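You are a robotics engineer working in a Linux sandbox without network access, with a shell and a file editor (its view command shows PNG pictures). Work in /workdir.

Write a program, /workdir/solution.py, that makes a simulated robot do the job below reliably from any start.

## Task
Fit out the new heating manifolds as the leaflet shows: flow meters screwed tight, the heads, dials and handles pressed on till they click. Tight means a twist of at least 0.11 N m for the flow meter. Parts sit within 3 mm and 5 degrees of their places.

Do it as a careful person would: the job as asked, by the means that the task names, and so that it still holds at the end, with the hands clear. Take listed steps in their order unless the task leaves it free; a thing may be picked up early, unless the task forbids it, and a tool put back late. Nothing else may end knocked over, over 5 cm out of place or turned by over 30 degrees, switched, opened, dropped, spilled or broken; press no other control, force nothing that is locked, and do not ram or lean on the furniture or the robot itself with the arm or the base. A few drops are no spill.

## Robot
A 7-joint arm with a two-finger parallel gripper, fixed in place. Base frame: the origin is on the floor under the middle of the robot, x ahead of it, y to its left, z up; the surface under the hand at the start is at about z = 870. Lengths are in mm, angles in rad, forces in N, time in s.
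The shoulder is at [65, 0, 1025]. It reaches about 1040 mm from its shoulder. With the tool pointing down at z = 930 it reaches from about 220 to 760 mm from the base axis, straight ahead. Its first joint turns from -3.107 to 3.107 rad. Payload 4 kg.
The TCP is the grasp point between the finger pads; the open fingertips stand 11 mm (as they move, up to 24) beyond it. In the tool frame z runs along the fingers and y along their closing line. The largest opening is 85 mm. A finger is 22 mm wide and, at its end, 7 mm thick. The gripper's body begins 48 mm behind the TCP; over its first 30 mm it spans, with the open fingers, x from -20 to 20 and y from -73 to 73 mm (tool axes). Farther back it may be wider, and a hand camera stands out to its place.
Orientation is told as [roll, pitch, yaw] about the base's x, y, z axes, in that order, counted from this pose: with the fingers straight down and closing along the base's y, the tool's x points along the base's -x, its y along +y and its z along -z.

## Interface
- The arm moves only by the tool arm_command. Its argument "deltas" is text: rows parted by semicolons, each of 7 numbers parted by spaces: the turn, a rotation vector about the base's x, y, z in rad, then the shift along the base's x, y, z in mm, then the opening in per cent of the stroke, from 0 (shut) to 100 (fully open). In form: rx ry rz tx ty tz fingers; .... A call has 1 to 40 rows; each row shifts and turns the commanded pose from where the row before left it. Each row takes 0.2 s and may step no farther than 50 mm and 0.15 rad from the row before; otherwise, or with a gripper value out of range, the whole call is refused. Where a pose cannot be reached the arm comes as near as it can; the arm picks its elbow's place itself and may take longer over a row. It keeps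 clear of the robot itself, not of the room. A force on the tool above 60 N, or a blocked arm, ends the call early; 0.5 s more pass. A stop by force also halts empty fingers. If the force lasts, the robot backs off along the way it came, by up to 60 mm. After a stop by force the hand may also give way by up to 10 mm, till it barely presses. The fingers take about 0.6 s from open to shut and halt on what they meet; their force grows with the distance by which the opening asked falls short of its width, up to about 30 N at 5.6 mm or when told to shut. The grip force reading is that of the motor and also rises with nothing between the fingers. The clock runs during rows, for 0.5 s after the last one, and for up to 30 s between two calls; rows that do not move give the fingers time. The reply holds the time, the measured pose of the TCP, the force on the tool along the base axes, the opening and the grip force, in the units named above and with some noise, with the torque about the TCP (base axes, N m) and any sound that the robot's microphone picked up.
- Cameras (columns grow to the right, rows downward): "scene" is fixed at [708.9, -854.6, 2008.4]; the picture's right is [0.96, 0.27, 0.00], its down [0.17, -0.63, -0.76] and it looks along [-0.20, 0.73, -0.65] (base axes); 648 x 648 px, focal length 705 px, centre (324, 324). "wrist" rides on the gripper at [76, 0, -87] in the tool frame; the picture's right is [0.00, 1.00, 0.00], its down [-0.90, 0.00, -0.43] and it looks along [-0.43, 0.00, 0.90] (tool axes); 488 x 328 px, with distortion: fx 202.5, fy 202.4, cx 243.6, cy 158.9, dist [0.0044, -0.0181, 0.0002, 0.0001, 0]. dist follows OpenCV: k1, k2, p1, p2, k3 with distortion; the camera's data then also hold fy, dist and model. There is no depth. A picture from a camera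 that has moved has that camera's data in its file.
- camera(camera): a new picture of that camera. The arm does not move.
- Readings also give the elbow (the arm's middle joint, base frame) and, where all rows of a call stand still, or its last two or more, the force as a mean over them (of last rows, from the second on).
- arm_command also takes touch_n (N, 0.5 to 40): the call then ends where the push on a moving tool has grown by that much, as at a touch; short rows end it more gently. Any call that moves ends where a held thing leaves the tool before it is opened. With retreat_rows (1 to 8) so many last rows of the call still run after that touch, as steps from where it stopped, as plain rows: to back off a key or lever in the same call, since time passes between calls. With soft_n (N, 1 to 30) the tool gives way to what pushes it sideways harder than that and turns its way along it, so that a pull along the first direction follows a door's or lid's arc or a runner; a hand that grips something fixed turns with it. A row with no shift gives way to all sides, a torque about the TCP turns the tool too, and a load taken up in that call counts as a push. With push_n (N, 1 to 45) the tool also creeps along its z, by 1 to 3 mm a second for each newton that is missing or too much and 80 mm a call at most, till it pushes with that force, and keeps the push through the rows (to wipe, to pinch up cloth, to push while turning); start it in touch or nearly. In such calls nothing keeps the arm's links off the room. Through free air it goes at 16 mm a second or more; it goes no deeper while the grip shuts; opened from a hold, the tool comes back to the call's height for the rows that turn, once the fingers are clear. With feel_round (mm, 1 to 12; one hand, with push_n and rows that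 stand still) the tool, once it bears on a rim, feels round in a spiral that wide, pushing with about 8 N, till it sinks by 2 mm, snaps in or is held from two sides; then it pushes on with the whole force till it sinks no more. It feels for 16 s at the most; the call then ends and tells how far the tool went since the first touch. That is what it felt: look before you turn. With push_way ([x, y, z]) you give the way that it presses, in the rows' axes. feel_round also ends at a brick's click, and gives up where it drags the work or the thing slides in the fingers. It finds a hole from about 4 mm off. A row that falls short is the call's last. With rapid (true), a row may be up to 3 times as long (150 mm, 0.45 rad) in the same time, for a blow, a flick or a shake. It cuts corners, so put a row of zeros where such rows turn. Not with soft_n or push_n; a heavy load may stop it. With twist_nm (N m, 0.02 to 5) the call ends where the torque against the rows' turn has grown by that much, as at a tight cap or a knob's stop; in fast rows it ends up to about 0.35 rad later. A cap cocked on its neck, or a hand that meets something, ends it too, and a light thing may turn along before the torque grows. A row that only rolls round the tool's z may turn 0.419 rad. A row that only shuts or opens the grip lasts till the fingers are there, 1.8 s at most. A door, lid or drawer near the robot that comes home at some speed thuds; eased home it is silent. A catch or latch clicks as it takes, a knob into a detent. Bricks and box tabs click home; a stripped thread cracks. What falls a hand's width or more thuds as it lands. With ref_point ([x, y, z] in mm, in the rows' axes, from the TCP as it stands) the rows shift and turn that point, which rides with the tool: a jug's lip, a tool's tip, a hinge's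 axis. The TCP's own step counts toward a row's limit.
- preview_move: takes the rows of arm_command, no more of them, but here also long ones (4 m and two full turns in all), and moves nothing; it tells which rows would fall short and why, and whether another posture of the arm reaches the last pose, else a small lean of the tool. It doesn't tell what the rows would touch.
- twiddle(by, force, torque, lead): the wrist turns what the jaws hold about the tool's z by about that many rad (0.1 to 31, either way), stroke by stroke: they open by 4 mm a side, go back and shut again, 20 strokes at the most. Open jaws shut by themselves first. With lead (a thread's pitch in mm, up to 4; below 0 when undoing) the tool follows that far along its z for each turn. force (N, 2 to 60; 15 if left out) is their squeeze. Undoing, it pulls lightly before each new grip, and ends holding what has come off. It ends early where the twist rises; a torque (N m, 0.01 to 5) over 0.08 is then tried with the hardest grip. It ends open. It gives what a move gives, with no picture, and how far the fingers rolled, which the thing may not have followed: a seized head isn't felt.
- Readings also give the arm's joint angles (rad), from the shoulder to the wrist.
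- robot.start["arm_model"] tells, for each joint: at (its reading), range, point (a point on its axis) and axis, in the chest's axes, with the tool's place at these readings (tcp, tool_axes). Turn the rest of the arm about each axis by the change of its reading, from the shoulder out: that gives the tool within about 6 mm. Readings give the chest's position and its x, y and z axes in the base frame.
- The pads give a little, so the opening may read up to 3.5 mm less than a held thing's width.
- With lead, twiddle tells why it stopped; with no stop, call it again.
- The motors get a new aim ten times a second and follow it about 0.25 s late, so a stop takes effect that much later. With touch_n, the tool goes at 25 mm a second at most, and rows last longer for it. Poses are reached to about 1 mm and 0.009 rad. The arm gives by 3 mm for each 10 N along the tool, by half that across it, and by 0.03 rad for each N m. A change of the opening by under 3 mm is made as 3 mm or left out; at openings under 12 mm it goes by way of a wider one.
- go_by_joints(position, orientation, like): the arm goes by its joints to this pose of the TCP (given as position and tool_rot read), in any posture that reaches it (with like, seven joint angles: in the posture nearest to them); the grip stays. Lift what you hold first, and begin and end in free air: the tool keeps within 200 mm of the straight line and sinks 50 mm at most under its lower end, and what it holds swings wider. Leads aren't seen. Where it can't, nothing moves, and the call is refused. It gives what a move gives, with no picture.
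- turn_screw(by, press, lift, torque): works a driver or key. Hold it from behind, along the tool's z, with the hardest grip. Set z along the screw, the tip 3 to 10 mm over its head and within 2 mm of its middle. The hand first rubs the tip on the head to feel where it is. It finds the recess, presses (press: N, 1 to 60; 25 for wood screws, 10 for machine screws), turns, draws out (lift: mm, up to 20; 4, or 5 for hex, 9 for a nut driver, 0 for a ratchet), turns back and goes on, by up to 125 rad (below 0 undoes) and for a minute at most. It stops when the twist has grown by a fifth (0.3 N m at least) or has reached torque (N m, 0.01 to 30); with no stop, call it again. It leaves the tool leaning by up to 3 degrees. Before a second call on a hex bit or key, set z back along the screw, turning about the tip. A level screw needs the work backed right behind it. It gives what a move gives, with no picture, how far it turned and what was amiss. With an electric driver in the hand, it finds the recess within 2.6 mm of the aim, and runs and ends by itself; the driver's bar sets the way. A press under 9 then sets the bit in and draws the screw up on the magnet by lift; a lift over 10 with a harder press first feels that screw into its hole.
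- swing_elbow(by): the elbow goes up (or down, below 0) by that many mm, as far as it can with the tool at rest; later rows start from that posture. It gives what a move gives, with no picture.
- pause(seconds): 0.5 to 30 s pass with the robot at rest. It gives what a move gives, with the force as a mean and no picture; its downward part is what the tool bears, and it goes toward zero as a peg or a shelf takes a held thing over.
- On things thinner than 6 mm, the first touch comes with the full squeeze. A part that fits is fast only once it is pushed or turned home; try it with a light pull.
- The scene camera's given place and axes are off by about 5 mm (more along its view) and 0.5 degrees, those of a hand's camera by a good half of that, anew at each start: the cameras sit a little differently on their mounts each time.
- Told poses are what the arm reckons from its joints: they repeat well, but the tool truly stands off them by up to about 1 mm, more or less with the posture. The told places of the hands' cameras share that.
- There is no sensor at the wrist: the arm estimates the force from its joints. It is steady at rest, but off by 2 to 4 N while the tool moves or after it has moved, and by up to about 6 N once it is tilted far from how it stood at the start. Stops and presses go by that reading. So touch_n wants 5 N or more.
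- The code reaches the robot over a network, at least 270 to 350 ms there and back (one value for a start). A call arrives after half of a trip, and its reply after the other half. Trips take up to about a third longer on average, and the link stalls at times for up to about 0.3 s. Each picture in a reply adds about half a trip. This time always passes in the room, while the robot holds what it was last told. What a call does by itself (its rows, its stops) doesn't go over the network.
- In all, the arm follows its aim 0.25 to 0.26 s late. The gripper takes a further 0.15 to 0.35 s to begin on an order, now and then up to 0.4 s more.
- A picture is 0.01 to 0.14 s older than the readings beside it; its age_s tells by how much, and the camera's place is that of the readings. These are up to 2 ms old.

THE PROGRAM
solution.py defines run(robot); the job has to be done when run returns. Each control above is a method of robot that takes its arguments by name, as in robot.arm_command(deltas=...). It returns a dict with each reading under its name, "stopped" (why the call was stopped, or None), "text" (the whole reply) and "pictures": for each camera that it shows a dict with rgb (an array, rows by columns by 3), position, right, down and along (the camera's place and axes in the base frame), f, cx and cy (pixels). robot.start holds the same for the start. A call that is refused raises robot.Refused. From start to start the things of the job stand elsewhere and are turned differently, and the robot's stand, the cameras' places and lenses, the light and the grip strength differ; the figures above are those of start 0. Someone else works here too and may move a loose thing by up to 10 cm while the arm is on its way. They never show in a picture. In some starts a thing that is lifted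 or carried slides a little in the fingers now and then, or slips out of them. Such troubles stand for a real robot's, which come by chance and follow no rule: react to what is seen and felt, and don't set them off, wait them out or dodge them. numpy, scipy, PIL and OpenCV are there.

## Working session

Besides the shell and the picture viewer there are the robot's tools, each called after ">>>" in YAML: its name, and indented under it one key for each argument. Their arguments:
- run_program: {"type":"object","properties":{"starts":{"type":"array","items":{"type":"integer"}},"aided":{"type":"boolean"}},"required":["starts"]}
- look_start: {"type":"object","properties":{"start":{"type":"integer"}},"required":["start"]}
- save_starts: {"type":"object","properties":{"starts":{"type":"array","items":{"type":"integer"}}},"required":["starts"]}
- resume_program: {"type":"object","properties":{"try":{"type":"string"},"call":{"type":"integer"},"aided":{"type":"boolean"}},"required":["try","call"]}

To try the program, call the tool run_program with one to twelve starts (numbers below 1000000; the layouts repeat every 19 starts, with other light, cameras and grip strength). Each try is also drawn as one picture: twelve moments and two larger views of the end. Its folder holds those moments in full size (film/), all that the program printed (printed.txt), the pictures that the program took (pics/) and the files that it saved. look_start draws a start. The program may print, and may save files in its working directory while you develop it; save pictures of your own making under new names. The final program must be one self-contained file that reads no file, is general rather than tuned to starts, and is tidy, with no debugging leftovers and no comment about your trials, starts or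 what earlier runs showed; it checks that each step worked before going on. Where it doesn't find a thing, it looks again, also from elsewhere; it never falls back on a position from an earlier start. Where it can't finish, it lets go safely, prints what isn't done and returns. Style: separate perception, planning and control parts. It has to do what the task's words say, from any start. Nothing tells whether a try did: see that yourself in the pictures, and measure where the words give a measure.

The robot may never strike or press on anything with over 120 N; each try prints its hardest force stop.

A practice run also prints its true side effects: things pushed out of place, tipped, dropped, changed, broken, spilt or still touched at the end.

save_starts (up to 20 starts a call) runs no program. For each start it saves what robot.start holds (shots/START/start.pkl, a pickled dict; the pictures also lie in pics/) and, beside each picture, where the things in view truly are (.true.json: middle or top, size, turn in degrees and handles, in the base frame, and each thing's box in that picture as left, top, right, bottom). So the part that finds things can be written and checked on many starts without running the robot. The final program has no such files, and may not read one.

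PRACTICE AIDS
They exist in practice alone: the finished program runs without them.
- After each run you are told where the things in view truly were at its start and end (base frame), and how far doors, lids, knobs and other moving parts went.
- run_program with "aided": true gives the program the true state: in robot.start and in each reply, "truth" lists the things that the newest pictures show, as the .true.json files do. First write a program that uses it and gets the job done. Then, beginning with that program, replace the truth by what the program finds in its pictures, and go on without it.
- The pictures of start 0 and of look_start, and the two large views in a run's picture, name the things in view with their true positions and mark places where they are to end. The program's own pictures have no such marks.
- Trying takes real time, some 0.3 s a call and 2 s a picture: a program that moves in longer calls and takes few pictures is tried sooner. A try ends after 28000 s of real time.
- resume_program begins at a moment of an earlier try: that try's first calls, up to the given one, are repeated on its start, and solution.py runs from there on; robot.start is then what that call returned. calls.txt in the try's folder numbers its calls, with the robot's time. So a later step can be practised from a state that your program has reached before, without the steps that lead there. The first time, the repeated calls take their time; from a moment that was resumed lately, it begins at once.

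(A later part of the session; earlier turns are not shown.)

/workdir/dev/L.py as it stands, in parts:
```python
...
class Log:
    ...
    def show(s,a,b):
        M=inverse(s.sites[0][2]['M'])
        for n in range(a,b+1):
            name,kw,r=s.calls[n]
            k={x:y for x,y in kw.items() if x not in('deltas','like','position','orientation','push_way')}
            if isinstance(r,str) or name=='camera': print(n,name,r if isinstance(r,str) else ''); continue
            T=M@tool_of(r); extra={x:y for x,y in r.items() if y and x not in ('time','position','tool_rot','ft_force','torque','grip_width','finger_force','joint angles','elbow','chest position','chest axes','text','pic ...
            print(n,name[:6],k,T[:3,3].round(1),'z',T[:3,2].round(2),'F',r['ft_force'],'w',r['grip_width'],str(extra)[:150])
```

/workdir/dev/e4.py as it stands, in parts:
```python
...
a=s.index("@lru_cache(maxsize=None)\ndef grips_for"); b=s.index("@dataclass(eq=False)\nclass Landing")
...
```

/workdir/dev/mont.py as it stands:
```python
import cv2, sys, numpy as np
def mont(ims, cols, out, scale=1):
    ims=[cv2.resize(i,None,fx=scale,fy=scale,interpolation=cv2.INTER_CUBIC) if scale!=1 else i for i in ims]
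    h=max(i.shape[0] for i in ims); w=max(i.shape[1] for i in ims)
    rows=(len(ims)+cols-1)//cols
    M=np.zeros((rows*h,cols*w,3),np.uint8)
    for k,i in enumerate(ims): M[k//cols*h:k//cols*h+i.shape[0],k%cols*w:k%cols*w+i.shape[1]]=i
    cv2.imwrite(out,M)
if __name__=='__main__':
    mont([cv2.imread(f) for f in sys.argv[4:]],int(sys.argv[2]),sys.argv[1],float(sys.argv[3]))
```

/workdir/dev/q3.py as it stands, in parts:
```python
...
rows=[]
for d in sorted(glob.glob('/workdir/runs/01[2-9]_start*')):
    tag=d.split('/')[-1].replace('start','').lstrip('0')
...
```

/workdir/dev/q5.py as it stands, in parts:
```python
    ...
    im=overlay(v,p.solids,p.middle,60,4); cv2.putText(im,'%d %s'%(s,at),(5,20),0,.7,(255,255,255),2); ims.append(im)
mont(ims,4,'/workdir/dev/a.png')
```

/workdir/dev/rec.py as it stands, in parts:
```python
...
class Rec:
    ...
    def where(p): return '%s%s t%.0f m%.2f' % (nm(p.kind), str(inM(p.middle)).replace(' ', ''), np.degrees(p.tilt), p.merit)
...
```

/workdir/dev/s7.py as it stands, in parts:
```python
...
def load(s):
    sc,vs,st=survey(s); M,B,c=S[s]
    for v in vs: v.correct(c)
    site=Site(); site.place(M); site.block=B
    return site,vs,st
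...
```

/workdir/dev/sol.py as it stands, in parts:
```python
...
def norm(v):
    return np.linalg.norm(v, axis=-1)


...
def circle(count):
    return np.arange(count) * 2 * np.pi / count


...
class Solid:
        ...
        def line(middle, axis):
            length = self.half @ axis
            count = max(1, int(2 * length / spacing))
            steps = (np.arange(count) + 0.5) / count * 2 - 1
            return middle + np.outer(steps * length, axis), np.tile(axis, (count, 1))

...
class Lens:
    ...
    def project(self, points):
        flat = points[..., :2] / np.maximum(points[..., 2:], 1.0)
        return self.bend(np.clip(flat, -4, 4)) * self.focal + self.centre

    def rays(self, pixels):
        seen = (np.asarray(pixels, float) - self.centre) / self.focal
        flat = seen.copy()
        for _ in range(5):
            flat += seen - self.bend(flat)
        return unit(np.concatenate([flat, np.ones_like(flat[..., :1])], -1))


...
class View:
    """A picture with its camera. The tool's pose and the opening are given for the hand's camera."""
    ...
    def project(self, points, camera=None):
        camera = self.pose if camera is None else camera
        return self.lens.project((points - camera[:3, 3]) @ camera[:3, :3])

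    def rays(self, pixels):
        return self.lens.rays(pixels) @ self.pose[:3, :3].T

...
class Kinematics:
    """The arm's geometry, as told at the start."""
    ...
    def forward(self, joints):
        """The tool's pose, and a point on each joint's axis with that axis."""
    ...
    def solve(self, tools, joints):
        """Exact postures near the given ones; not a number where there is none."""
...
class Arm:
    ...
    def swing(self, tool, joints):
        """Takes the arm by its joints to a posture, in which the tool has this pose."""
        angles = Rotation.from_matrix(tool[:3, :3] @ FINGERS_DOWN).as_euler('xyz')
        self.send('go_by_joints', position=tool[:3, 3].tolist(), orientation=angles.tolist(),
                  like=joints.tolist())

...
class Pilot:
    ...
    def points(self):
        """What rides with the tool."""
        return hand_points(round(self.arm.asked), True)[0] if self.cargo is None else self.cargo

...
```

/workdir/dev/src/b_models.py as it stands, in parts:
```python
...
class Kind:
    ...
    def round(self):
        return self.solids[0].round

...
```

```bash
cd /workdir/dev; export OMP_NUM_THREADS=1; cat > q8.py <<'E'
from L import *
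import glob
np.set_printoptions(suppress=True,linewidth=170)
rows=[]
for d in sorted(glob.glob('/workdir/runs/01[2-9]_start*')+glob.glob('/workdir/runs/0[2-9]?_start*')):
    tag=d.split('/')[-1].replace('start','').lstrip('0')
    try: L=Log(tag)
    except Exception as e: continue
    kin=Kinematics(L.start); prev=np.array(L.start['joint angles'])
    for n,(name,kw,r) in L.calls.items():
        if name=='go_by_joints':
            q=np.array(kw['like']); bad=isinstance(r,str)
            rows.append(dict(tag=tag,n=n,bad=bad,q=q,prev=prev,got=None if bad else np.array(r['joint angles']),msg=r if bad else '',P=kin.forward(q)[1],T=kin.forward(q)[0],Pp=kin.forward(prev)[1],Tp=kin.forward(prev)[0],sh=kin.shoulder))
        if not isinstance(r,str) and 'joint angles' in r: prev=np.array(r['joint angles'])
    print(tag,kin.shoulder.round(),L.start['chest position'],sum(x['bad'] for x in rows if x['tag']==tag),len([x for x in rows if x['tag']==tag]))
pickle.dump(rows,open('swings.pkl','wb'))
E
python q8.py; python - <<'E'
import pickle,numpy as np
np.set_printoptions(suppress=True,linewidth=170)
rows=pickle.load(open('/workdir/dev/swings.pkl','rb'))
from collections import Counter
print(Counter(r['msg'] for r in rows if r['bad']))
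for r in rows:
    if r['bad'] and r['tag']!='17_0': print(r['tag'],r['n'],r['q'].round(2),r['prev'].round(2),'elb',r['P'][3].round(),'wr',r['P'][5].round(),'tcp',r['T'][:3,3].round())
print()
ok=[r for r in rows if not r['bad']]
for r in sorted(ok,key=lambda r:-r['q'][0])[:14]: print(r['tag'],r['n'],r['q'].round(2),'elb',r['P'][3].round(),'wr',r['P'][5].round(),'tcp',r['T'][:3,3].round())
print()
b=[r for r in rows if r['bad'] and r['tag']=='17_0']
for r in sorted(b,key=lambda r:r['q'][0])[:40:3]: print(r['tag'],r['n'],r['q'].round(2),'from',r['prev'][0].round(2),'elb',r['P'][3].round(),'wr',r['P'][5].round(),'tcp',r['T'][:3,3].round())
E
```

```text
12_2 [  60.    0. 1025.] [0.1, 0.1, 1024.9] 0 155
13_2 [  60.    0. 1025.] [0.1, 0.1, 1024.9] 0 215
13_4 [  60.   -0. 1025.] [-0.1, -0.1, 1024.8] 0 182
13_9 [  60.    0. 1025.] [0.0, 0.1, 1024.7] 0 145
14_1 [  60.    0. 1025.] [0.1, 0.1, 1024.7] 0 56
14_12 [  60.    0. 1025.] [0.0, 0.1, 1024.7] 0 31
14_14 [  60.   -0. 1025.] [-0.0, -0.0, 1024.6] 0 54
14_2 [  60.    0. 1025.] [0.1, 0.1, 1024.9] 2 271
14_4 [  60.   -0. 1025.] [-0.1, -0.1, 1024.8] 0 255
14_9 [  60.    0. 1025.] [0.0, 0.1, 1024.7] 0 264
17_0 [  60.    0. 1025.] [-0.1, 0.1, 1024.9] 576 958
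17_1 [  60.    0. 1025.] [0.1, 0.1, 1024.7] 0 242
17_10 [  60.    0. 1025.] [0.1, 0.1, 1024.7] 3 373
17_11 [  60.   -0. 1025.] [-0.0, -0.1, 1025.0] 0 251
17_12 [  60.    0. 1025.] [0.0, 0.1, 1024.7] 0 419
17_14 [  60.   -0. 1025.] [-0.0, -0.0, 1024.6] 0 254
17_17 [  60.   -0. 1025.] [-0.1, 0.0, 1024.7] 0 320
17_5 [  60.    0. 1025.] [-0.0, 0.1, 1024.9] 0 357
Counter({'refused it found no way there; nothing moved': 581})
14_2 202 [-0.96 -0.3  -1.24  1.94  0.47  1.43 -1.39] [-0.7   0.15 -1.25  2.03  1.11  1.17 -1.56] elb [ -22.   99. 1426.] wr [ 275.  164. 1344.] tcp [ 303.  -44. 1117.]
14_2 204 [-0.96 -0.3  -1.24  1.94  0.47  1.43 -1.39] [-0.77 -0.07 -1.19  1.99  0.79  1.3  -1.48] elb [ -22.   99. 1426.] wr [ 275.  164. 1344.] tcp [ 303.  -44. 1117.]
17_10 3 [-0.7  -0.2  -0.8   1.8  -0.14  1.29  1.05] [-0.59  0.11 -0.97  1.57  0.13  1.45  1.8 ] elb [ -12.   52. 1436.] wr [ 299.   81. 1408.] tcp [ 359.   85. 1104.]
17_10 5 [-0.73 -0.31 -0.73  1.88 -0.23  1.23  0.8 ] [-0.66 -0.1  -0.86  1.72 -0.05  1.34  1.3 ] elb [ -43.   83. 1424.] wr [ 270.   77. 1400.] tcp [ 352.   82. 1101.]
17_10 6 [-0.71 -0.24 -0.77  1.83 -0.17  1.27  0.97] [-0.66 -0.1  -0.86  1.72 -0.05  1.34  1.3 ] elb [ -24.   63. 1432.] wr [ 289.   80. 1405.] tcp [ 357.   84. 1104.]

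17_0 508 [ 1.98  0.74  0.05  1.    0.19  1.92 -1.17] elb [ -47.  263. 1336.] wr [-163.  551. 1284.] tcp [ -48.  433. 1022.]
17_0 284 [ 1.98  0.75  0.11  1.02  0.27  1.76 -1.79] elb [ -49.  266. 1332.] wr [-150.  557. 1269.] tcp [ -18.  481. 1000.]
17_0 1292 [1.96 0.79 0.15 0.92 0.37 1.76 1.15] elb [ -49.  280. 1320.] wr [-137.  578. 1276.] tcp [  23.  525. 1016.]
17_0 1520 [1.95 0.71 0.19 1.09 0.31 1.7  0.88] elb [ -38.  259. 1342.] wr [-109.  557. 1271.] tcp [  39.  487. 1009.]
17_0 549 [1.94 0.79 0.18 0.95 0.36 1.81 0.82] elb [ -42.  281. 1321.] wr [-115.  583. 1272.] tcp [  47.  504. 1021.]
17_0 877 [ 1.93  0.73  0.18  1.26  0.55  1.73 -0.71] elb [ -35.  265. 1338.] wr [ -93.  547. 1211.] tcp [ 120.  445. 1012.]
17_0 166 [1.92 0.82 0.   0.89 0.32 1.83 0.51] elb [ -40.  290. 1313.] wr [-153.  580. 1270.] tcp [-26. 502. 999.]
17_0 344 [1.92 0.7  0.22 1.09 0.29 1.65 0.43] elb [ -28.  259. 1344.] wr [ -81.  562. 1278.] tcp [  60.  500. 1010.]
17_0 533 [ 1.92  0.72  0.05  1.01  0.12  1.89 -0.95] elb [ -29.  262. 1342.] wr [-130.  556. 1292.] tcp [ -44.  433. 1021.]
17_0 507 [ 1.91  0.74  0.03  1.01  0.13  1.89 -0.9 ] elb [ -31.  269. 1336.] wr [-134.  560. 1282.] tcp [ -46.  435. 1013.]
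17_0 246 [ 1.9   0.79  0.    0.83  0.14  1.77 -0.24] elb [ -31.  286. 1320.] wr [-138.  581. 1305.] tcp [ -73.  522. 1008.]
17_0 212 [1.89 0.87 0.   0.79 0.35 1.85 0.95] elb [ -37.  307. 1296.] wr [-142.  601. 1270.] tcp [-11. 529. 999.]
17_0 245 [ 1.89  0.83  0.    0.75  0.12  1.78 -1.04] elb [ -33.  298. 1307.] wr [-137.  595. 1303.] tcp [ -80.  540. 1004.]
17_0 244 [ 1.88  0.88  0.01  0.67  0.1   1.79 -1.84] elb [ -34.  309. 1294.] wr [-135.  607. 1302.] tcp [ -86.  558. 1000.]

17_0 1485 [1.68 0.33 0.   1.62 0.26 1.09 1.05] from 1.61 elb [  50.  135. 1423.] wr [  13.  425. 1309.] tcp [  80.  469. 1011.]
17_0 149 [ 1.71  0.52 -0.01  1.33 -0.06  1.24 -1.21] from 1.69 elb [  37.  206. 1391.] wr [ -12.  505. 1305.] tcp [-32. 520. 997.]
17_0 597 [1.72 0.5  0.   1.36 0.22 1.45 1.01] from 1.72 elb [  36.  201. 1394.] wr [ -14.  498. 1304.] tcp [  60.  458. 1006.]
17_0 159 [ 1.72  0.47 -0.    1.38 -0.03  1.28 -0.32] from 1.69 elb [  38.  188. 1400.] wr [ -14.  486. 1314.] tcp [ -23.  488. 1004.]
17_0 1539 [ 1.72  0.41 -0.02  1.51  0.27  1.29  0.89] from 1.67 elb [  41.  168. 1410.] wr [ -14.  458. 1301.] tcp [  65.  452. 1001.]
17_0 1374 [ 1.72  0.42 -0.    1.51  0.26  1.29  0.9 ] from 1.68 elb [  39.  169. 1409.] wr [ -13.  460. 1300.] tcp [  65.  453. 1001.]
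17_0 1353 [ 1.72  0.42 -0.    1.51  0.26  1.29  0.9 ] from 1.68 elb [  39.  169. 1410.] wr [ -13.  459. 1300.] tcp [  65.  452. 1001.]
17_0 1507 [ 1.73  0.52  0.    1.33 -0.06  1.56 -0.53] from 1.83 elb [  32.  208. 1390.] wr [ -22.  505. 1303.] tcp [ -28.  422. 1005.]
17_0 1472 [ 1.73  0.47 -0.04  1.42  0.29  1.33  1.29] from 1.68 elb [  35.  188. 1401.] wr [ -32.  479. 1302.] tcp [  52.  474. 1004.]
17_0 375 [1.73 0.51 0.   1.35 0.2  1.46 0.97] from 1.68 elb [  32.  205. 1391.] wr [ -23.  501. 1300.] tcp [  48.  456. 1002.]
17_0 417 [1.73 0.51 0.   1.35 0.2  1.46 0.97] from 1.68 elb [  32.  205. 1391.] wr [ -23.  501. 1300.] tcp [  48.  456. 1002.]
17_0 1386 [ 1.74  0.51 -0.    1.35  0.21  1.46  0.97] from 1.68 elb [  31.  205. 1391.] wr [ -26.  500. 1300.] tcp [  47.  456. 1002.]
17_0 1344 [ 1.74  0.51 -0.    1.35  0.21  1.46  0.97] from 1.68 elb [  31.  204. 1392.] wr [ -26.  500. 1300.] tcp [  47.  456. 1002.]
17_0 630 [ 1.74  0.3   0.19  1.63 -0.37  1.16 -0.91] from 1.49 elb [  45.  124. 1427.] wr [  48.  419. 1317.] tcp [ -39.  443. 1021.]
```

View /workdir/start0/pics/000_scene.png

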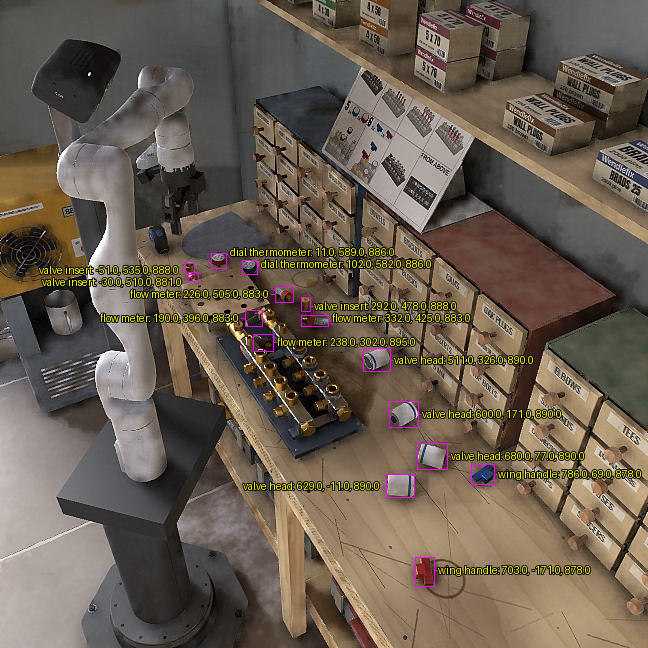

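```bash
cd /workdir/dev; export OMP_NUM_THREADS=1; cat src/c_view.py | sed -n 1,176p; python - <<'E'
import pickle,numpy as np
np.set_printoptions(suppress=True,linewidth=170)
for s in range(19):
    st=pickle.load(open(f'/workdir/shots/{s}/start.pkl','rb')); p=st['pictures']['scene']
    P=np.array(p['position']); 
    def pr(x):
        d=np.array(x)-P; return np.round([p['cx']+p['f']*(d@p['right'])/(d@p['along']),p['cy']+p['f']*(d@p['down'])/(d@p['along'])])
    print(s,P.round(),pr((-60,130,1550)),pr((-60,130,1100)),np.round(st['joint angles'],2))
E
```

```text
# =============================================================================
# Perception: pictures
# =============================================================================

def ramp(value, low, high):
    return np.clip((value - low) / (high - low), 0, 1)


def peak(before, at, after):
    """Where, from the middle one, the parabola through three values has its top."""
    return np.clip(0.5 * (after - before) / np.maximum(2 * at - before - after, 1e-9), -0.5, 0.5)


@dataclass(frozen=True)
class Lens:
    """Takes points in a camera's own frame to pixels, and pixels to rays."""
    focal: tuple
    centre: tuple
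    distortion: tuple
    size: tuple

    def bend(self, flat):
        k1, k2, p1, p2, k3 = self.distortion
        x, y = flat[..., 0], flat[..., 1]
        r = np.minimum(x * x + y * y, 2.5)
        gain = 1 + r * (k1 + r * (k2 + r * k3))
        return np.stack([x * gain + 2 * p1 * x * y + p2 * (r + 2 * x * x),
                         y * gain + p1 * (r + 2 * y * y) + 2 * p2 * x * y], -1)

    def project(self, points):
        flat = points[..., :2] / np.maximum(points[..., 2:], 1.0)
        return self.bend(np.clip(flat, -4, 4)) * self.focal + self.centre

    def rays(self, pixels):
        seen = (np.asarray(pixels, float) - self.centre) / self.focal
        flat = seen.copy()
        for _ in range(5):
            flat += seen - self.bend(flat)
        return unit(np.concatenate([flat, np.ones_like(flat[..., :1])], -1))


@lru_cache(maxsize=2)
def all_rays(lens):
    return lens.rays(np.dstack(np.meshgrid(*map(np.arange, lens.size[::-1]))))


# How much a pixel looks like a material (0 to 1), from its redness, yellowness and
# brightness against the wood. The last one serves to find holes.
LOOKS = {
    'red': lambda red, yellow, light: ramp(red - 0.5 * yellow, 0.3, 0.65),
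    'blue': lambda red, yellow, light: ramp(-red - yellow, 0.58, 0.88),
    'white': lambda red, yellow, light: (
        ramp(-yellow - 0.5 * red, 0.08, 0.2) * ramp(-red - yellow, 0.75, 0.55) * ramp(red, 0.2, 0.05)
        * (ramp(light, -1.6, -1.1) + ramp(light, -0.9, -0.5)) / 2),
    'brass': lambda red, yellow, light: ramp(yellow, 0.18, 0.42) * ramp(red - 0.5 * yellow, 0.45, 0.2),
    'dark': lambda red, yellow, light: ramp(light, -0.5, -1.0) * ramp(yellow, 0.0, -0.15),
    'shade': lambda red, yellow, light: (
        ramp(light, -0.5, -0.9) * ramp(yellow, 0.0, -0.12) * ramp(red, 0.25, 0.1)
        * (0.6 + 0.4 * ramp(light, -1.9, -1.5))),
    'wood': lambda red, yellow, light: ramp(np.abs(yellow), 0.2, 0.1) * ramp(np.abs(red), 0.18, 0.1),
    'hollow': lambda red, yellow, light: ramp(
        cv2.medianBlur(np.uint8(light * 50 + 180), 31) / np.float32(50) - 3.6 - light, 0.3, 0.9),
    'light': lambda red, yellow, light: np.maximum(light, -1.2)}


class View:
    """A picture with its camera. The tool's pose and the opening are given for the hand's camera."""

    def __init__(self, picture, tool=None, opening=None, correction=np.eye(4)):
        self.rgb = np.asarray(picture['rgb'])
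        axes = np.array([picture['right'], picture['down'], picture['along']], float).T
        self.told = pose(picture['position'], Rotation.from_matrix(axes).as_matrix())
        self.lens = Lens((picture['f'], picture.get('fy', picture['f'])), (picture['cx'], picture['cy']),
                         tuple(picture.get('dist', np.zeros(5))), self.rgb.shape[:2])
        self.tool, self.opening = tool, opening
        self.layers = {}
        self.correct(correction)

    def correct(self, correction):
        """Allows for the way in which the camera really sits on its mount."""
        self.pose = self.told @ correction
        self.eye = self.pose[:3, 3]

    def project(self, points, camera=None):
        camera = self.pose if camera is None else camera
        return self.lens.project((points - camera[:3, 3]) @ camera[:3, :3])

    def rays(self, pixels):
        return self.lens.rays(pixels) @ self.pose[:3, :3].T

    def scale(self, points):
        """Pixels per mm at these points."""
        return self.lens.focal[0] / np.maximum((points - self.eye) @ self.pose[:3, 2], 1.0)

    @staticmethod
    def read(image, pixels):
        """Interpolated values of an image; zero outside of it."""
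        flat = pixels.reshape(-1, 2).astype(np.float32)
        padded = np.pad(flat, ((0, -len(flat) % 512 if len(flat) else 512), (0, 0)))
        values = cv2.remap(image, padded.reshape(-1, 512, 2), None, cv2.INTER_LINEAR)
        values = values.reshape((-1,) + image.shape[2:])[:len(flat)]
        return values.reshape(pixels.shape[:-1] + image.shape[2:])

    def render(self, solids):
        """For each pixel, the distance to and the number of the solid seen (-1 for none)."""
        size = self.lens.size
        depth, number = np.full(size, np.inf, np.float32), np.full(size, -1)
        for i, solid in enumerate(moved(solids, inverse(self.pose))):
            points = solid.outline()
            ahead = points[:, 2] > 5
            if ahead.any():
                pixels = self.lens.project(points) if ahead.all() else np.array([(0, 0), size[::-1]])
                left, top = np.maximum(pixels.min(0) - 2, 0).astype(int)
                right, bottom = np.maximum(pixels.max(0) + 3, 0).astype(int)
                window = np.s_[top:bottom, left:right]
                entry = solid.entry(np.zeros(3), all_rays(self.lens)[window])
                number[window][entry < depth[window]] = i
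                depth[window] = np.minimum(depth[window], entry)
        return depth, number

    @cached_property
    def hand(self):
        """The solids of the hand that can get into the picture."""
        if self.tool is None:
            return []
        pads, linkage = finger_solids(self.opening)
        return moved(pads + linkage + HAND_BODY[:2], self.tool)

    @cached_property
    def open_sight(self):
        """One where the hand leaves the view free."""
        sight = np.ones(self.lens.size, np.uint8)
        for solid in self.hand:
            hull = cv2.convexHull(np.round(self.project(solid.outline())).astype(np.int32))
            cv2.fillConvexPoly(sight, hull, 0)
        return cv2.erode(sight, np.ones((5, 5)), borderValue=0)

    @cached_property
    def smooth(self):
        return cv2.GaussianBlur(self.rgb.astype(np.float32), (0, 0), 0.6)

    def tints(self):
        """Redness, yellowness and brightness as log ratios, counted from those of the wood."""
        red, green, blue = np.log(self.smooth + 4).transpose(2, 0, 1)
        tints = np.stack([red - green, green - blue, red])
        wood = (np.abs(tints[0] - 0.28) < 0.2) & (np.abs(tints[1] - 0.38) < 0.22) & (red > 4)
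        usual = np.median(tints[:, wood], 1) if wood.mean() > 0.03 else np.array([0.2, 0.3, 4.9])
        return tints - usual.astype(np.float32)[:, None, None]

    def layer(self, name):
        if name not in self.layers:
            if name == 'gleam':
                layer = np.log(np.clip(self.smooth[..., 0] - self.smooth[..., 2], 15, 110))
            else:
                layer = LOOKS[name](*self.tints())
            self.layers[name] = layer.astype(np.float32)
        return self.layers[name]

    @cached_property
    def paints(self):
        tints = self.tints()
        shares = {paint: LOOKS[paint](*tints) for paint in PAINTS}
        shares['white'] = np.maximum(shares['white'], ramp(self.smooth.min(-1), 200, 225))
        return np.dstack(list(shares.values())).astype(np.float32)


def mosaic(views, name, points):
    """The mean of a layer at points in space, and in how many pictures each point is."""
    total, count = 0, 0.0
    for view in views:
        pixels = view.project(points)
        sight = view.read(view.open_sight, pixels)
        total, count = total + sight * view.read(view.layer(name), pixels), count + sight
    return (total / (count + 0.3)).astype(np.float32), count
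0 [ 709. -855. 2008.] [36. 79.] [ 93. 292.] [ 1.63  0.14  0.03  1.34 -0.    1.65  1.53]
1 [ -207. -1176.  1816.] [-235.   77.] [-139.  367.] [ 1.94 -0.4   1.27  1.43  0.39  1.82  2.55]
2 [ -39.  968. 2037.] [718. 169.] [611. 425.] [ 0.44  0.04 -0.01  1.29  0.    1.81  2.69]
3 [ 359.  599. 1965.] [883. 231.] [644. 404.] [-0.15  0.04  0.56  1.33 -0.02  1.78 -2.44]
4 [  -47. -1166.  1872.] [-55.  72.] [ 14. 315.] [ 1.88 -0.46  1.22  1.46  0.44  1.82  2.57]
5 [ 287.  857. 1786.] [971.  98.] [725. 386.] [ 1.04  0.07 -0.02  1.42  0.    1.65  2.08]
6 [ 576.  271. 1881.] [1004.  270.] [700. 470.] [-0.62  0.43 -1.23  1.37  0.4   1.62  2.59]
7 [ 855. -672. 2014.] [42. 79.] [101. 289.] [ 1.31  0.1   0.02  1.38 -0.    1.66  1.86]
8 [ -17.  816. 2105.] [805. 303.] [656. 526.] [ 2.18 -0.6   1.35  1.42  0.6   1.82  2.43]
9 [ 169.  794. 2185.] [870. 303.] [697. 497.] [ 0.77  0.04 -0.01  1.58  0.    1.52  2.36]
10 [  86.  887. 1650.] [786.  23.] [632. 362.] [-0.5   0.44 -1.18  1.33  0.41  1.62  2.53]
11 [-175.  740. 1708.] [788. 110.] [620. 465.] [-0.19  0.01  0.12  1.48 -0.    1.65 -2.83]
12 [  -53. -1285.  2158.] [-43. 139.] [ 17. 361.] [-0.06  0.28 -0.7   1.36  0.18  1.56  2.53]
13 [ 104.  730. 1692.] [904.  99.] [671. 462.] [-0.28  0.23  0.39  1.29 -0.09  1.64 -2.48]
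14 [  82. -744. 2220.] [ 13. 186.] [ 95. 364.] [ 0.54  0.25 -0.12  1.15  0.03  1.74  2.48]
15 [  56.  517. 1909.] [824. 425.] [582. 561.] [ 2.23 -0.58  1.54  1.42  0.59  1.71  2.53]
16 [-226.  630. 1639.] [789.  78.] [615. 533.] [ 0.    0.02  0.41  1.33 -0.01  1.79 -2.74]
17 [  205. -1015.  2107.] [-104.   95.] [ -3. 302.] [-0.77  0.08  0.35  1.33 -0.03  1.74 -2.03]
18 [  -70. -1227.  1845.] [45. 43.] [ 92. 279.] [ 0.06  0.26 -0.52  1.18  0.13  1.73  2.6 ]
```

```bash
cd /workdir/dev; export OMP_NUM_THREADS=1; python - <<'E'
from data import *
ims=[]
for s,(x0,y0) in ((0,(0,0)),(7,(0,0)),(14,(0,80)),(18,(0,0))):
    st=pickle.load(open(f'/workdir/shots/{s}/start.pkl','rb')); im=st['pictures']['scene']['rgb'][...,::-1]
    c=np.uint8(np.clip(im[y0:y0+520,x0:x0+240].astype(float)**0.7*5.5,0,255))
    c=cv2.resize(c,None,fx=1.7,fy=1.7,interpolation=cv2.INTER_CUBIC)
    for y in range(0,520,50): cv2.putText(c,str(y+y0),(0,int(y*1.7)+4),0,0.35,(0,255,255),1); cv2.line(c,(22,int(y*1.7)),(30,int(y*1.7)),(0,255,255))
    for x in range(50,240,50): cv2.line(c,(int(x*1.7),0),(int(x*1.7),8),(0,255,255))
    ims.append(c)
cv2.imwrite('/workdir/dev/a.png',np.hstack(ims))
E
```

```text
(no output)
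```

View /workdir/dev/a.png

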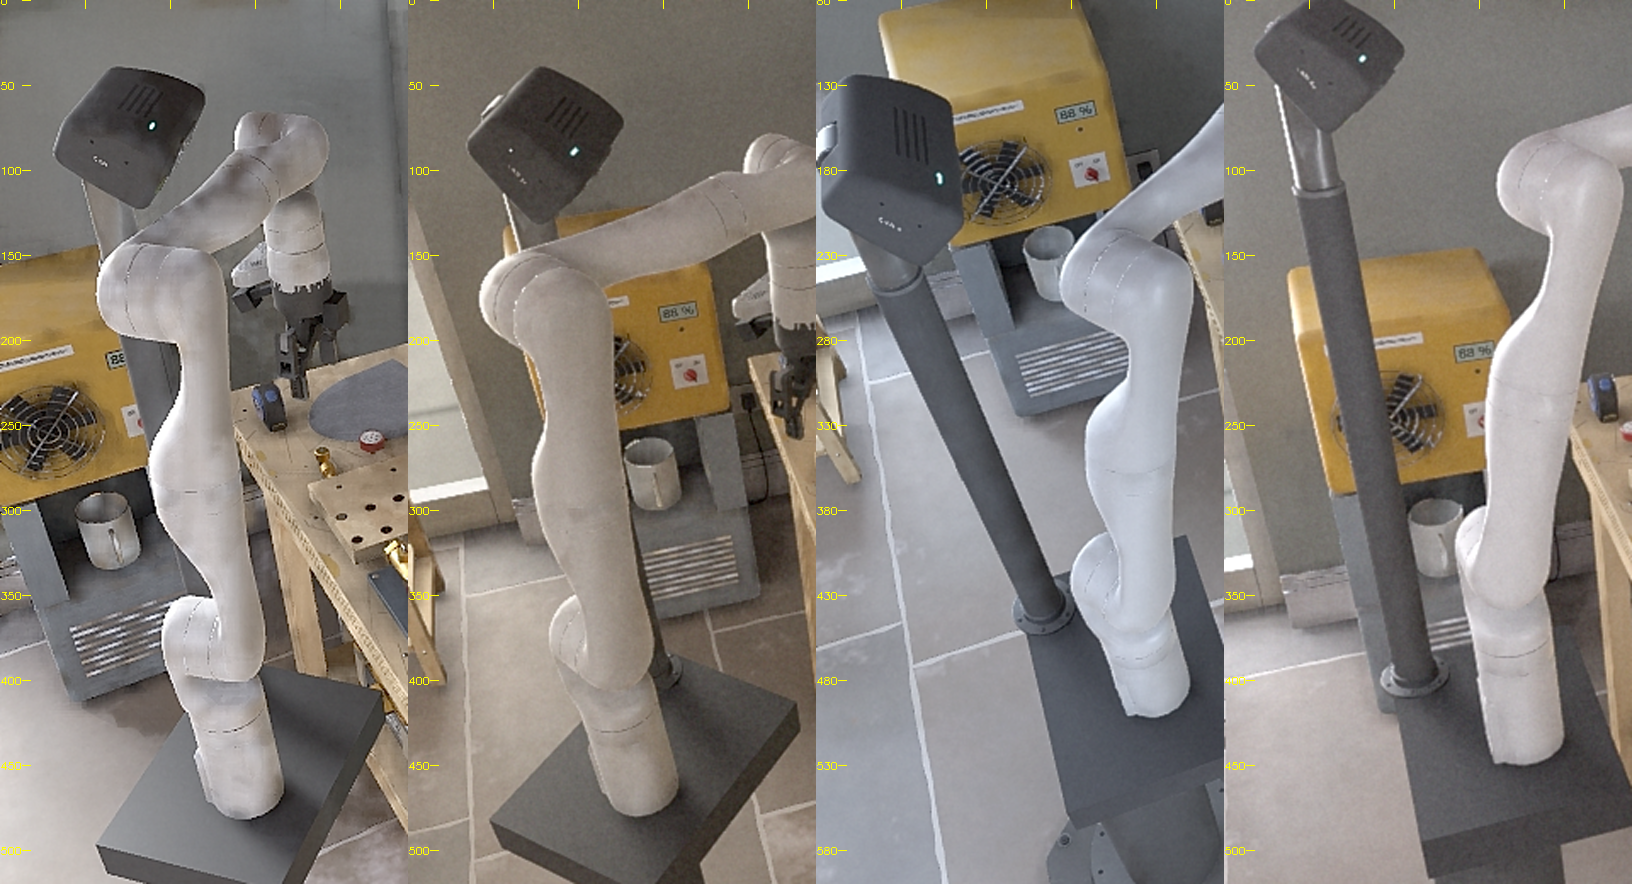

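```bash
cd /workdir/dev; export OMP_NUM_THREADS=1; cat > q9.py <<'E'
from data import *
np.set_printoptions(suppress=True,linewidth=170)
V={s:View(pickle.load(open(f'/workdir/shots/{s}/start.pkl','rb'))['pictures']['scene']) for s in (0,7,14,18)}
off={0:(0,0),7:(408,0),14:(816,-136),18:(1224,0)}
def tri(d):
    A=0;b=0;R=[]
    for s,p in d.items():
        r=V[s].rays((np.array(p)-off[s])/1.7); M=np.eye(3)-np.outer(r,r); A=A+M; b=b+M@V[s].eye; R.append((M,V[s].eye))
    x=np.linalg.solve(A,b); return x.round(),[round(norm(M@(x-e))) for M,e in R]
print('led',tri({0:(152,126),7:(574,152),14:(940,178),18:(1362,58)}))
print('foot',tri({14:(1043,612),18:(1414,678)}))
print('collar',tri({14:(893,280),18:(1316,190)}))
print('centre',tri({0:(130,135),7:(546,145),14:(890,168),18:(1329,60)}))
print('low corner',tri({0:(148,208),7:(542,226),14:(930,263),18:(1331,130)}))
print('right corner',tri({0:(205,98),7:(623,122),14:(962,210),18:(1404,50)}))
print('left corner',tri({0:(54,152),7:(468,145),14:(822,205),18:(1256,62)}))
print('top corner',tri({0:(115,68),7:(540,67),14:(850,76)}))
E
python q9.py
```

```text
led (array([  15.,  161., 1539.]), [16, 11, 28, 19])
foot (array([-61., 124., 798.]), [9, 9])
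collar (array([ -60.,  123., 1437.]), [8, 8])
centre (array([ -21.,  172., 1536.]), [8, 5, 14, 18])
low corner (array([ -19.,  142., 1465.]), [24, 7, 29, 34])
right corner (array([  51.,  173., 1546.]), [40, 32, 76, 12])
left corner (array([ -84.,  133., 1540.]), [13, 5, 10, 27])
top corner (array([ -28.,  198., 1598.]), [3, 1, 2])
```

```bash
cd /workdir/dev; export OMP_NUM_THREADS=1; cat > q10.py <<'E'
from data import *
ims=[]
for s in (0,7,14,18,2,4,10,11,12,3,15,16):
    v=View(pickle.load(open(f'/workdir/shots/{s}/start.pkl','rb'))['pictures']['scene'])
    im=np.ascontiguousarray(np.uint8(np.clip(v.rgb[...,::-1].astype(float)**0.7*5.5,0,255)))
    for z in range(740,1641,50):
        u=v.project(np.array([-60,125,z],float)); cv2.circle(im,tuple(int(x) for x in u),2,(0,0,255) if z%200!=40 else (0,255,0),-1)
    u=v.project(np.array([-21,172,1536.])); cv2.circle(im,tuple(int(x) for x in u),3,(255,0,255),-1)
    x0=0 if v.eye[1]<0 else 648-220
    c=im[:600,x0:x0+220].copy(); cv2.putText(c,str(s),(90,20),0,0.7,(0,255,255),2); ims.append(c)
cv2.imwrite('/workdir/dev/a.png',np.vstack([np.hstack(ims[:6]),np.hstack(ims[6:])]))
E
python q10.py
```

```text
(no output)
```

View /workdir/dev/a.png

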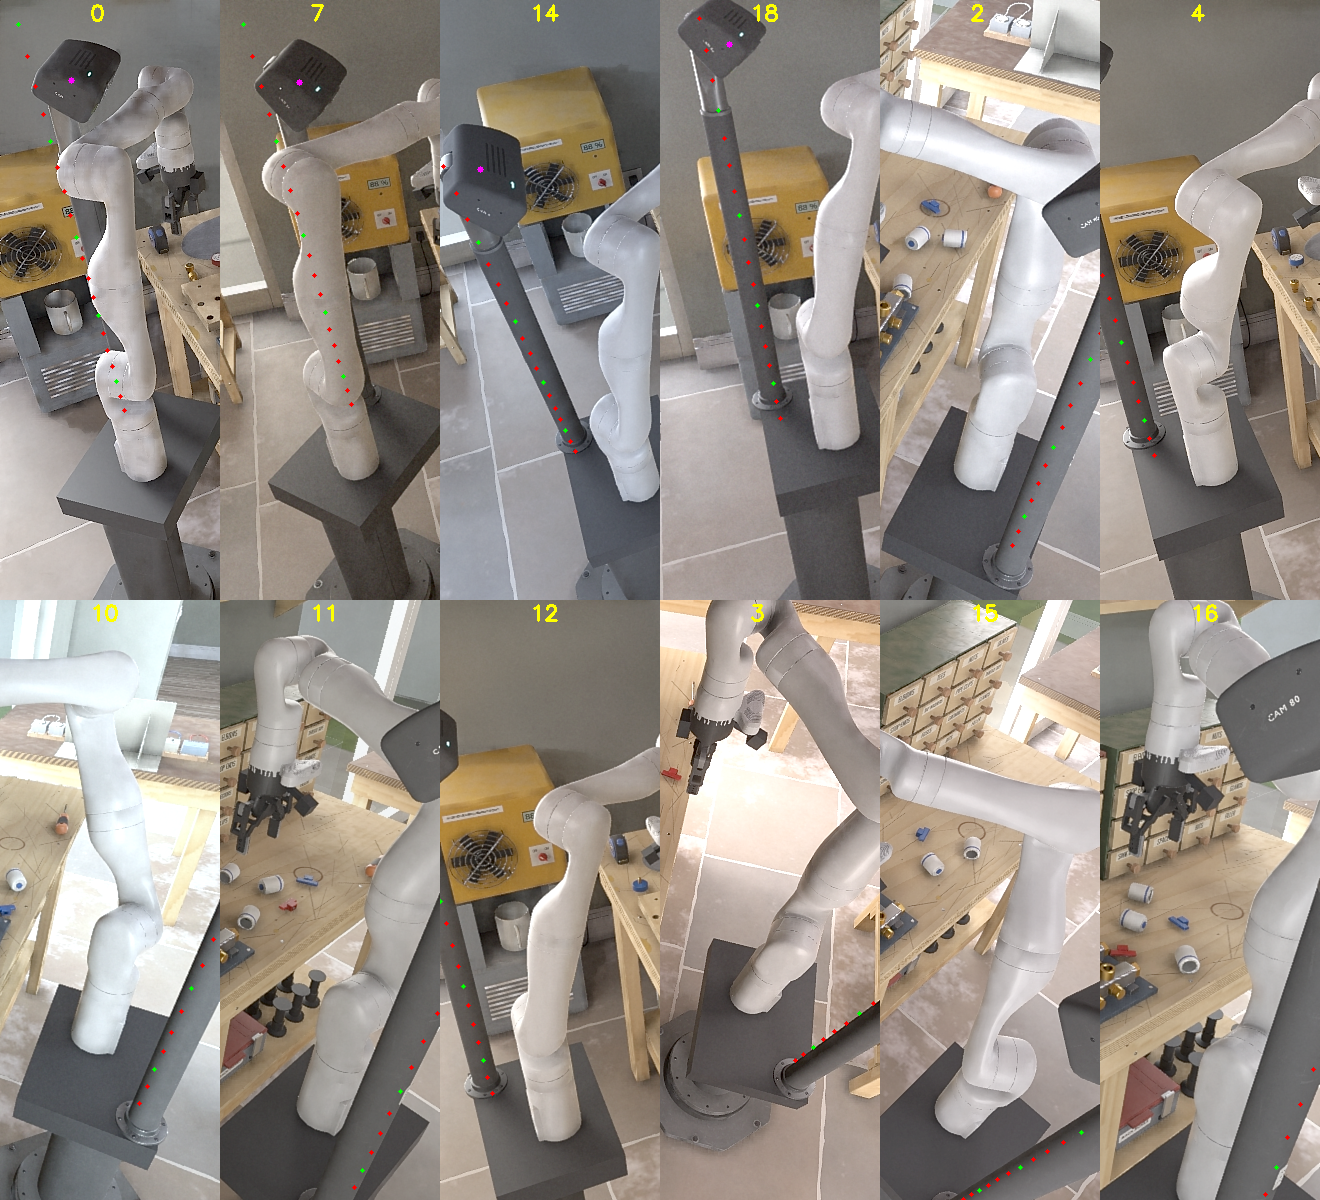

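```bash
cd /workdir/dev; export OMP_NUM_THREADS=1; cat > q9.py <<'E'
from data import *
np.set_printoptions(suppress=True,linewidth=170)
V={s:View(pickle.load(open(f'/workdir/shots/{s}/start.pkl','rb'))['pictures']['scene']) for s in range(19)}
def tri(d):
    A=0;b=0;R=[]
    for s,p in d.items():
        r=V[s].rays(np.array(p,float)); M=np.eye(3)-np.outer(r,r); A=A+M; b=b+M@V[s].eye; R.append((M,V[s].eye))
    x=np.linalg.solve(A,b); return x.round(),[round(norm(M@(x-e))) for M,e in R]
print(tri({2:(557,566),10:(570,522),3:(563,478),14:(133,441),18:(112,400),4:(44,436),12:(46,485),7:(152,396)}))
def onmast(s,p,xy):
    r=V[s].rays(np.array(p,float)); e=V[s].eye; t=(np.array(xy)-e[:2])@r[:2]/(r[:2]@r[:2]); return (e+t*r).round()
for s,p in {0:(130/1.7,135/1.7),7:(138/1.7,145/1.7),14:(74/1.7,168/1.7+80),18:(105/1.7,60/1.7)}.items():
    print(s,onmast(s,p,(-85,175)),onmast(s,p,(-60,190)))
rows=pickle.load(open('swings.pkl','rb'))
kin=Kinematics(pickle.load(open(f'/workdir/shots/0/start.pkl','rb')))
E
python q9.py
```

```text
(array([-63., 170., 742.]), [4, 6, 5, 14, 17, 17, 13, 28])
0 [ -37.  209. 1522.] [ -36.  207. 1523.]
7 [ -54.  207. 1512.] [ -49.  202. 1515.]
14 [ -23.  182. 1511.] [ -25.  194. 1502.]
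18 [ -30.  173. 1551.] [ -30.  189. 1548.]
```

```bash
cd /workdir/dev; export OMP_NUM_THREADS=1; cat >> q9.py <<'E'
for s,p in {2:(557,566),10:(570,522),3:(563,478),14:(133,441),18:(112,400),4:(44,436),12:(46,485),7:(152,396)}.items():
    r=V[s].rays(np.array(p,float)); e=V[s].eye; print(s,(e+r*(748-e[2])/r[2]).round())
# refusals against a ball / post model
Q=np.array([r['q'] for r in rows]); bad=np.array([r['bad'] for r in rows]); tags=np.array([r['tag'] for r in rows])
G=np.array([r['q'] if r['bad'] else r['got'] for r in rows])
def chain(q):
    T,P,A=kin.forward(q)
    return np.concatenate([np.linspace(P[:,1],P[:,3],10),np.linspace(P[:,3],P[:,5],10)[1:]]).swapaxes(0,1)
C=chain(G)
for c in ((-35,195,1520),(-45,180,1540),(-30,200,1540),(-60,175,1520)):
    d=norm(C-c).min(1); dm=norm((C-(-63,175,0))[...,:2]+0*C[...,:2]).min(1)
    print(c,'ok',np.sort(d[~bad])[:8].round(),'bad',np.percentile(d[bad],[0,50,90,99,100]).round())
print('mast ok',np.sort(dm[~bad])[:12].round(),'bad',np.percentile(dm[bad],[0,50,90,99,100]).round())
d=norm(C-(-35,195,1520)).min(1)
import matplotlib
E
python q9.py 2>&1 | grep -v Trace | tail -16
```

```text
2 [-66. 172. 748.]
10 [-67. 172. 748.]
3 [-60. 167. 748.]
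14 [-59. 150. 748.]
18 [-69. 187. 748.]
4 [-70. 187. 748.]
12 [-68. 148. 748.]
7 [-26. 165. 748.]
(-35, 195, 1520) ok [138. 141. 142. 144. 145. 146. 146. 146.] bad [117. 140. 164. 221. 244.]
(-45, 180, 1540) ok [157. 159. 160. 164. 164. 164. 165. 165.] bad [135. 161. 189. 243. 267.]
(-30, 200, 1540) ok [151. 154. 155. 156. 158. 160. 160. 160.] bad [138. 157. 182. 239. 261.]
(-60, 175, 1520) ok [147. 153. 154. 155. 159. 159. 159. 161.] bad [116. 151. 176. 226. 251.]
mast ok [50. 52. 57. 59. 61. 61. 62. 63. 65. 65. 66. 67.] bad [  7.  70.  95. 105. 133.]
  File "/workdir/dev/q9.py", line 30, in <module>
    import matplotlib
ModuleNotFoundError: No module named 'matplotlib'
```

```bash
cd /workdir/dev; export OMP_NUM_THREADS=1; cat > q11.py <<'E'
from data import *
np.set_printoptions(suppress=True,linewidth=170)
rows=[r for r in pickle.load(open('swings.pkl','rb'))]
kin=Kinematics(pickle.load(open(f'/workdir/shots/0/start.pkl','rb')))
im=np.full((800,1400,3),255,np.uint8)
def put(P,col,k):
    cv2.circle(im,(int(350+P[0]*2),int(750-P[1]*2)),2,col,-1)
    cv2.circle(im,(int(700+(P[0]+100)*3),int(750-(P[2]-1200)*2.5)),2,col,-1)
for r in rows:
    if r['tag']!='17_0': continue
    if r['bad']: put(r['P'][3],(0,0,255),0)
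for r in rows:
    if r['tag']!='17_0': continue
    if not r['bad']:
        put(r['P'][3],(255,200,0),0); put(kin.forward(r['got'])[1][3],(0,130,0),0)
        if np.abs(r['got']-r['q']).max()>0.06 and r['q'][0]>1.5: print(r['n'],r['q'].round(2),r['got'].round(2))
for r in rows:
    if r['bad'] and r['tag']!='17_0': put(r['P'][3],(255,0,255),0)
cv2.circle(im,(350-130,750-340),54,(0,0,0),1); cv2.circle(im,(350+120,750),8,(0,0,0),1)
cv2.imwrite('/workdir/dev/a.png',im)
E
python q11.py | head -30
```

```text
26 [ 1.51  0.12  0.    1.85 -0.42  0.91  1.07] [ 1.42  0.13 -0.1   1.85 -0.4   0.9   1.05]
249 [1.8  0.65 0.   1.09 0.05 1.45 0.4 ] [ 1.77  0.65 -0.06  1.09  0.08  1.46  0.37]
322 [1.64 0.63 0.   1.16 0.15 1.56 1.51] [ 1.61  0.63 -0.06  1.16  0.19  1.56  1.48]
612 [1.66 0.29 0.   1.71 0.22 0.98 1.37] [ 1.59  0.29 -0.09  1.71  0.25  0.98  1.34]
619 [1.66 0.29 0.   1.71 0.22 0.98 1.36] [ 1.59  0.29 -0.09  1.71  0.25  0.98  1.34]
1453 [ 1.69  0.42 -0.05  1.43  0.17  1.37  1.03] [ 1.64  0.43 -0.12  1.42  0.2   1.38  1.  ]
1486 [1.66 0.29 0.   1.71 0.22 0.98 1.36] [ 1.61  0.29 -0.06  1.7   0.24  0.99  1.34]
1520 [1.95 0.71 0.19 1.09 0.31 1.7  0.88] [1.92 0.71 0.12 1.09 0.35 1.7  0.86]
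```

View /workdir/dev/a.png

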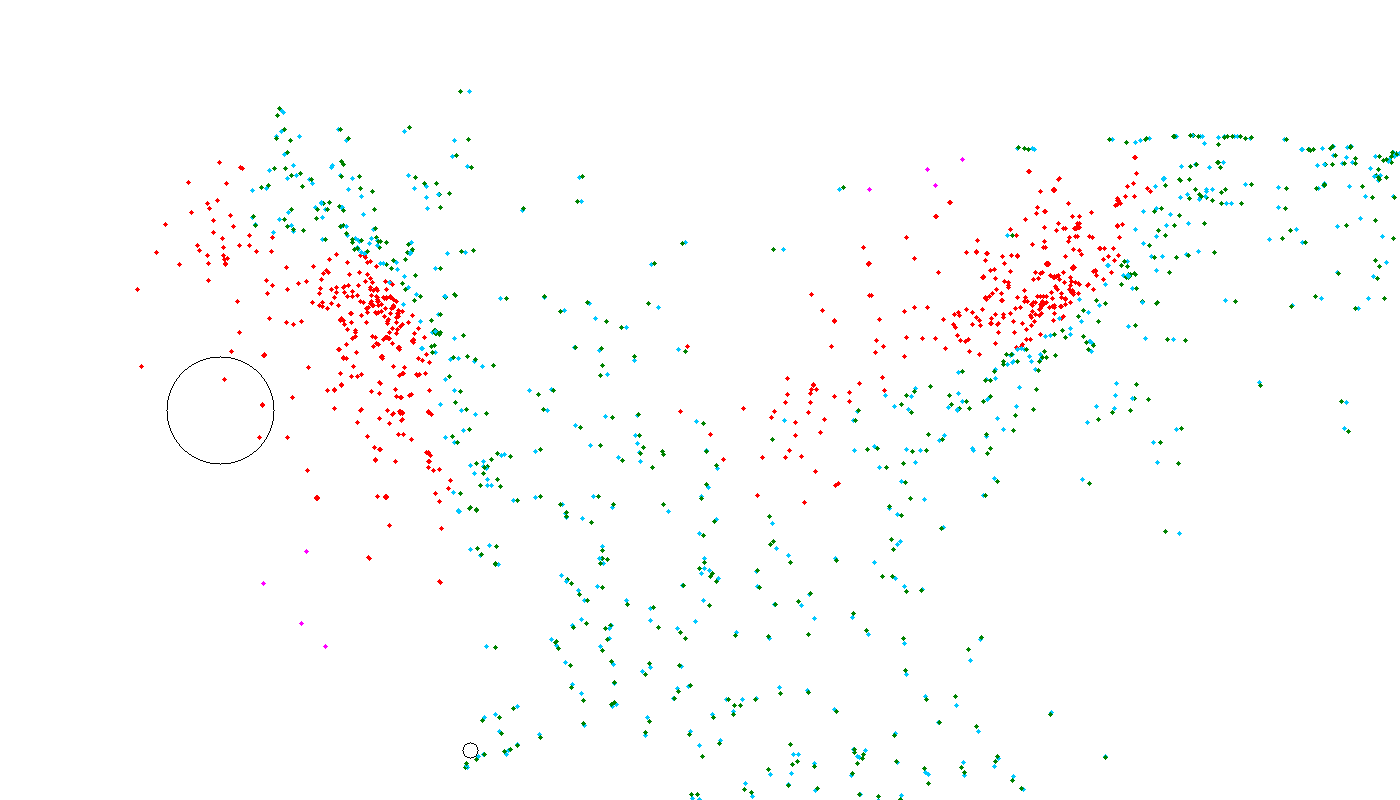

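```bash
cd /workdir/dev; export OMP_NUM_THREADS=1; cat > q12.py <<'E'
from data import *
from scipy.optimize import minimize
np.set_printoptions(suppress=True,linewidth=170)
rows=[r for r in pickle.load(open('swings.pkl','rb'))]
kin=Kinematics(pickle.load(open(f'/workdir/shots/0/start.pkl','rb')))
bad=np.array([r['bad'] for r in rows]); tags=np.array([r['tag'] for r in rows])
G=np.array([r['q'] if r['bad'] else r['got'] for r in rows])
T,P,A=kin.forward(G); E=P[:,3]; ax=A[:,3]
print(kin.points.round(),kin.axes.round(2))
s0=tags=='17_0'
for name,pts in (('elbow',E[:,None]),('cap',E[:,None]+ax[:,None]*np.array([-30,0,30])[:,None]),('cap+',E[:,None]+ax[:,None]*np.array([0,30])[:,None]),('cap-',E[:,None]+ax[:,None]*np.array([0,-30])[:,None])):
    def f(x):
        d=norm(pts[s0]-x[:3]).min(1)-x[3]
        return np.sum(np.logaddexp(0,np.where(bad[s0],d,-d)/4))+0.02*abs(x[3]-150)
    x=minimize(f,[-35,195,1520,170],method='Nelder-Mead',options=dict(maxiter=3000)).x
    d=norm(pts-x[:3]).min(1)-x[3]
    print(name,x.round(),f(x).round(),'ok0',np.sort(d[~bad&s0])[:6].round(),'bad0',np.sort(d[bad&s0])[-12:].round(),'bad other',d[bad&~s0].round(),'ok other',np.sort(d[~bad&~s0])[:6].round())
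E
python q12.py
```

```text
[[  60.    0.  897.]
 [  65.    0. 1025.]
 [  70.   31. 1233.]
 [  62.   60. 1441.]
 [  47.  268. 1459.]
 [  43.  373. 1468.]
 [  43.  373. 1300.]] [[ 0.    0.    1.  ]
 [-1.   -0.06  0.  ]
 [ 0.01 -0.14 -0.99]
 [-1.   -0.04 -0.  ]
 [ 0.04 -1.   -0.08]
 [-1.   -0.04 -0.  ]
 [-0.   -0.    1.  ]]
elbow [-141.  124. 1407.  198.] 82.0 ok0 [-17. -12. -11. -11.  -9.  -8.] bad0 [-1. -1. -1. -1. -0. -0. -0.  2.  3. 15. 15. 16.] bad other [-76. -76. -48. -92. -64.] ok other [-133. -129.  -98.  -92.  -92.  -92.]
cap [-151.  120. 1394.  180.] 87.0 ok0 [-18. -12. -11. -10.  -6.  -6.] bad0 [-2. -1. -1. -1. -1. -1. -1.  8. 10. 17. 20. 20.] bad other [-57. -57. -34. -69. -48.] ok other [-141. -122.  -90.  -90.  -90.  -85.]
cap+ [-151.  120. 1394.  180.] 87.0 ok0 [-18. -12. -11. -10.  -6.  -6.] bad0 [-2. -1. -1. -1. -1. -1. -1.  8. 10. 17. 20. 20.] bad other [-57. -57. -34. -69. -48.] ok other [-141. -122.  -90.  -90.  -90.  -85.]
cap- [-141.  124. 1407.  198.] 82.0 ok0 [-17. -12. -11. -11.  -9.  -8.] bad0 [-1. -1. -1. -1. -0. -0. -0.  2.  3. 15. 15. 16.] bad other [-76. -76. -48. -92. -64.] ok other [-133. -129.  -98.  -92.  -92.  -92.]
```

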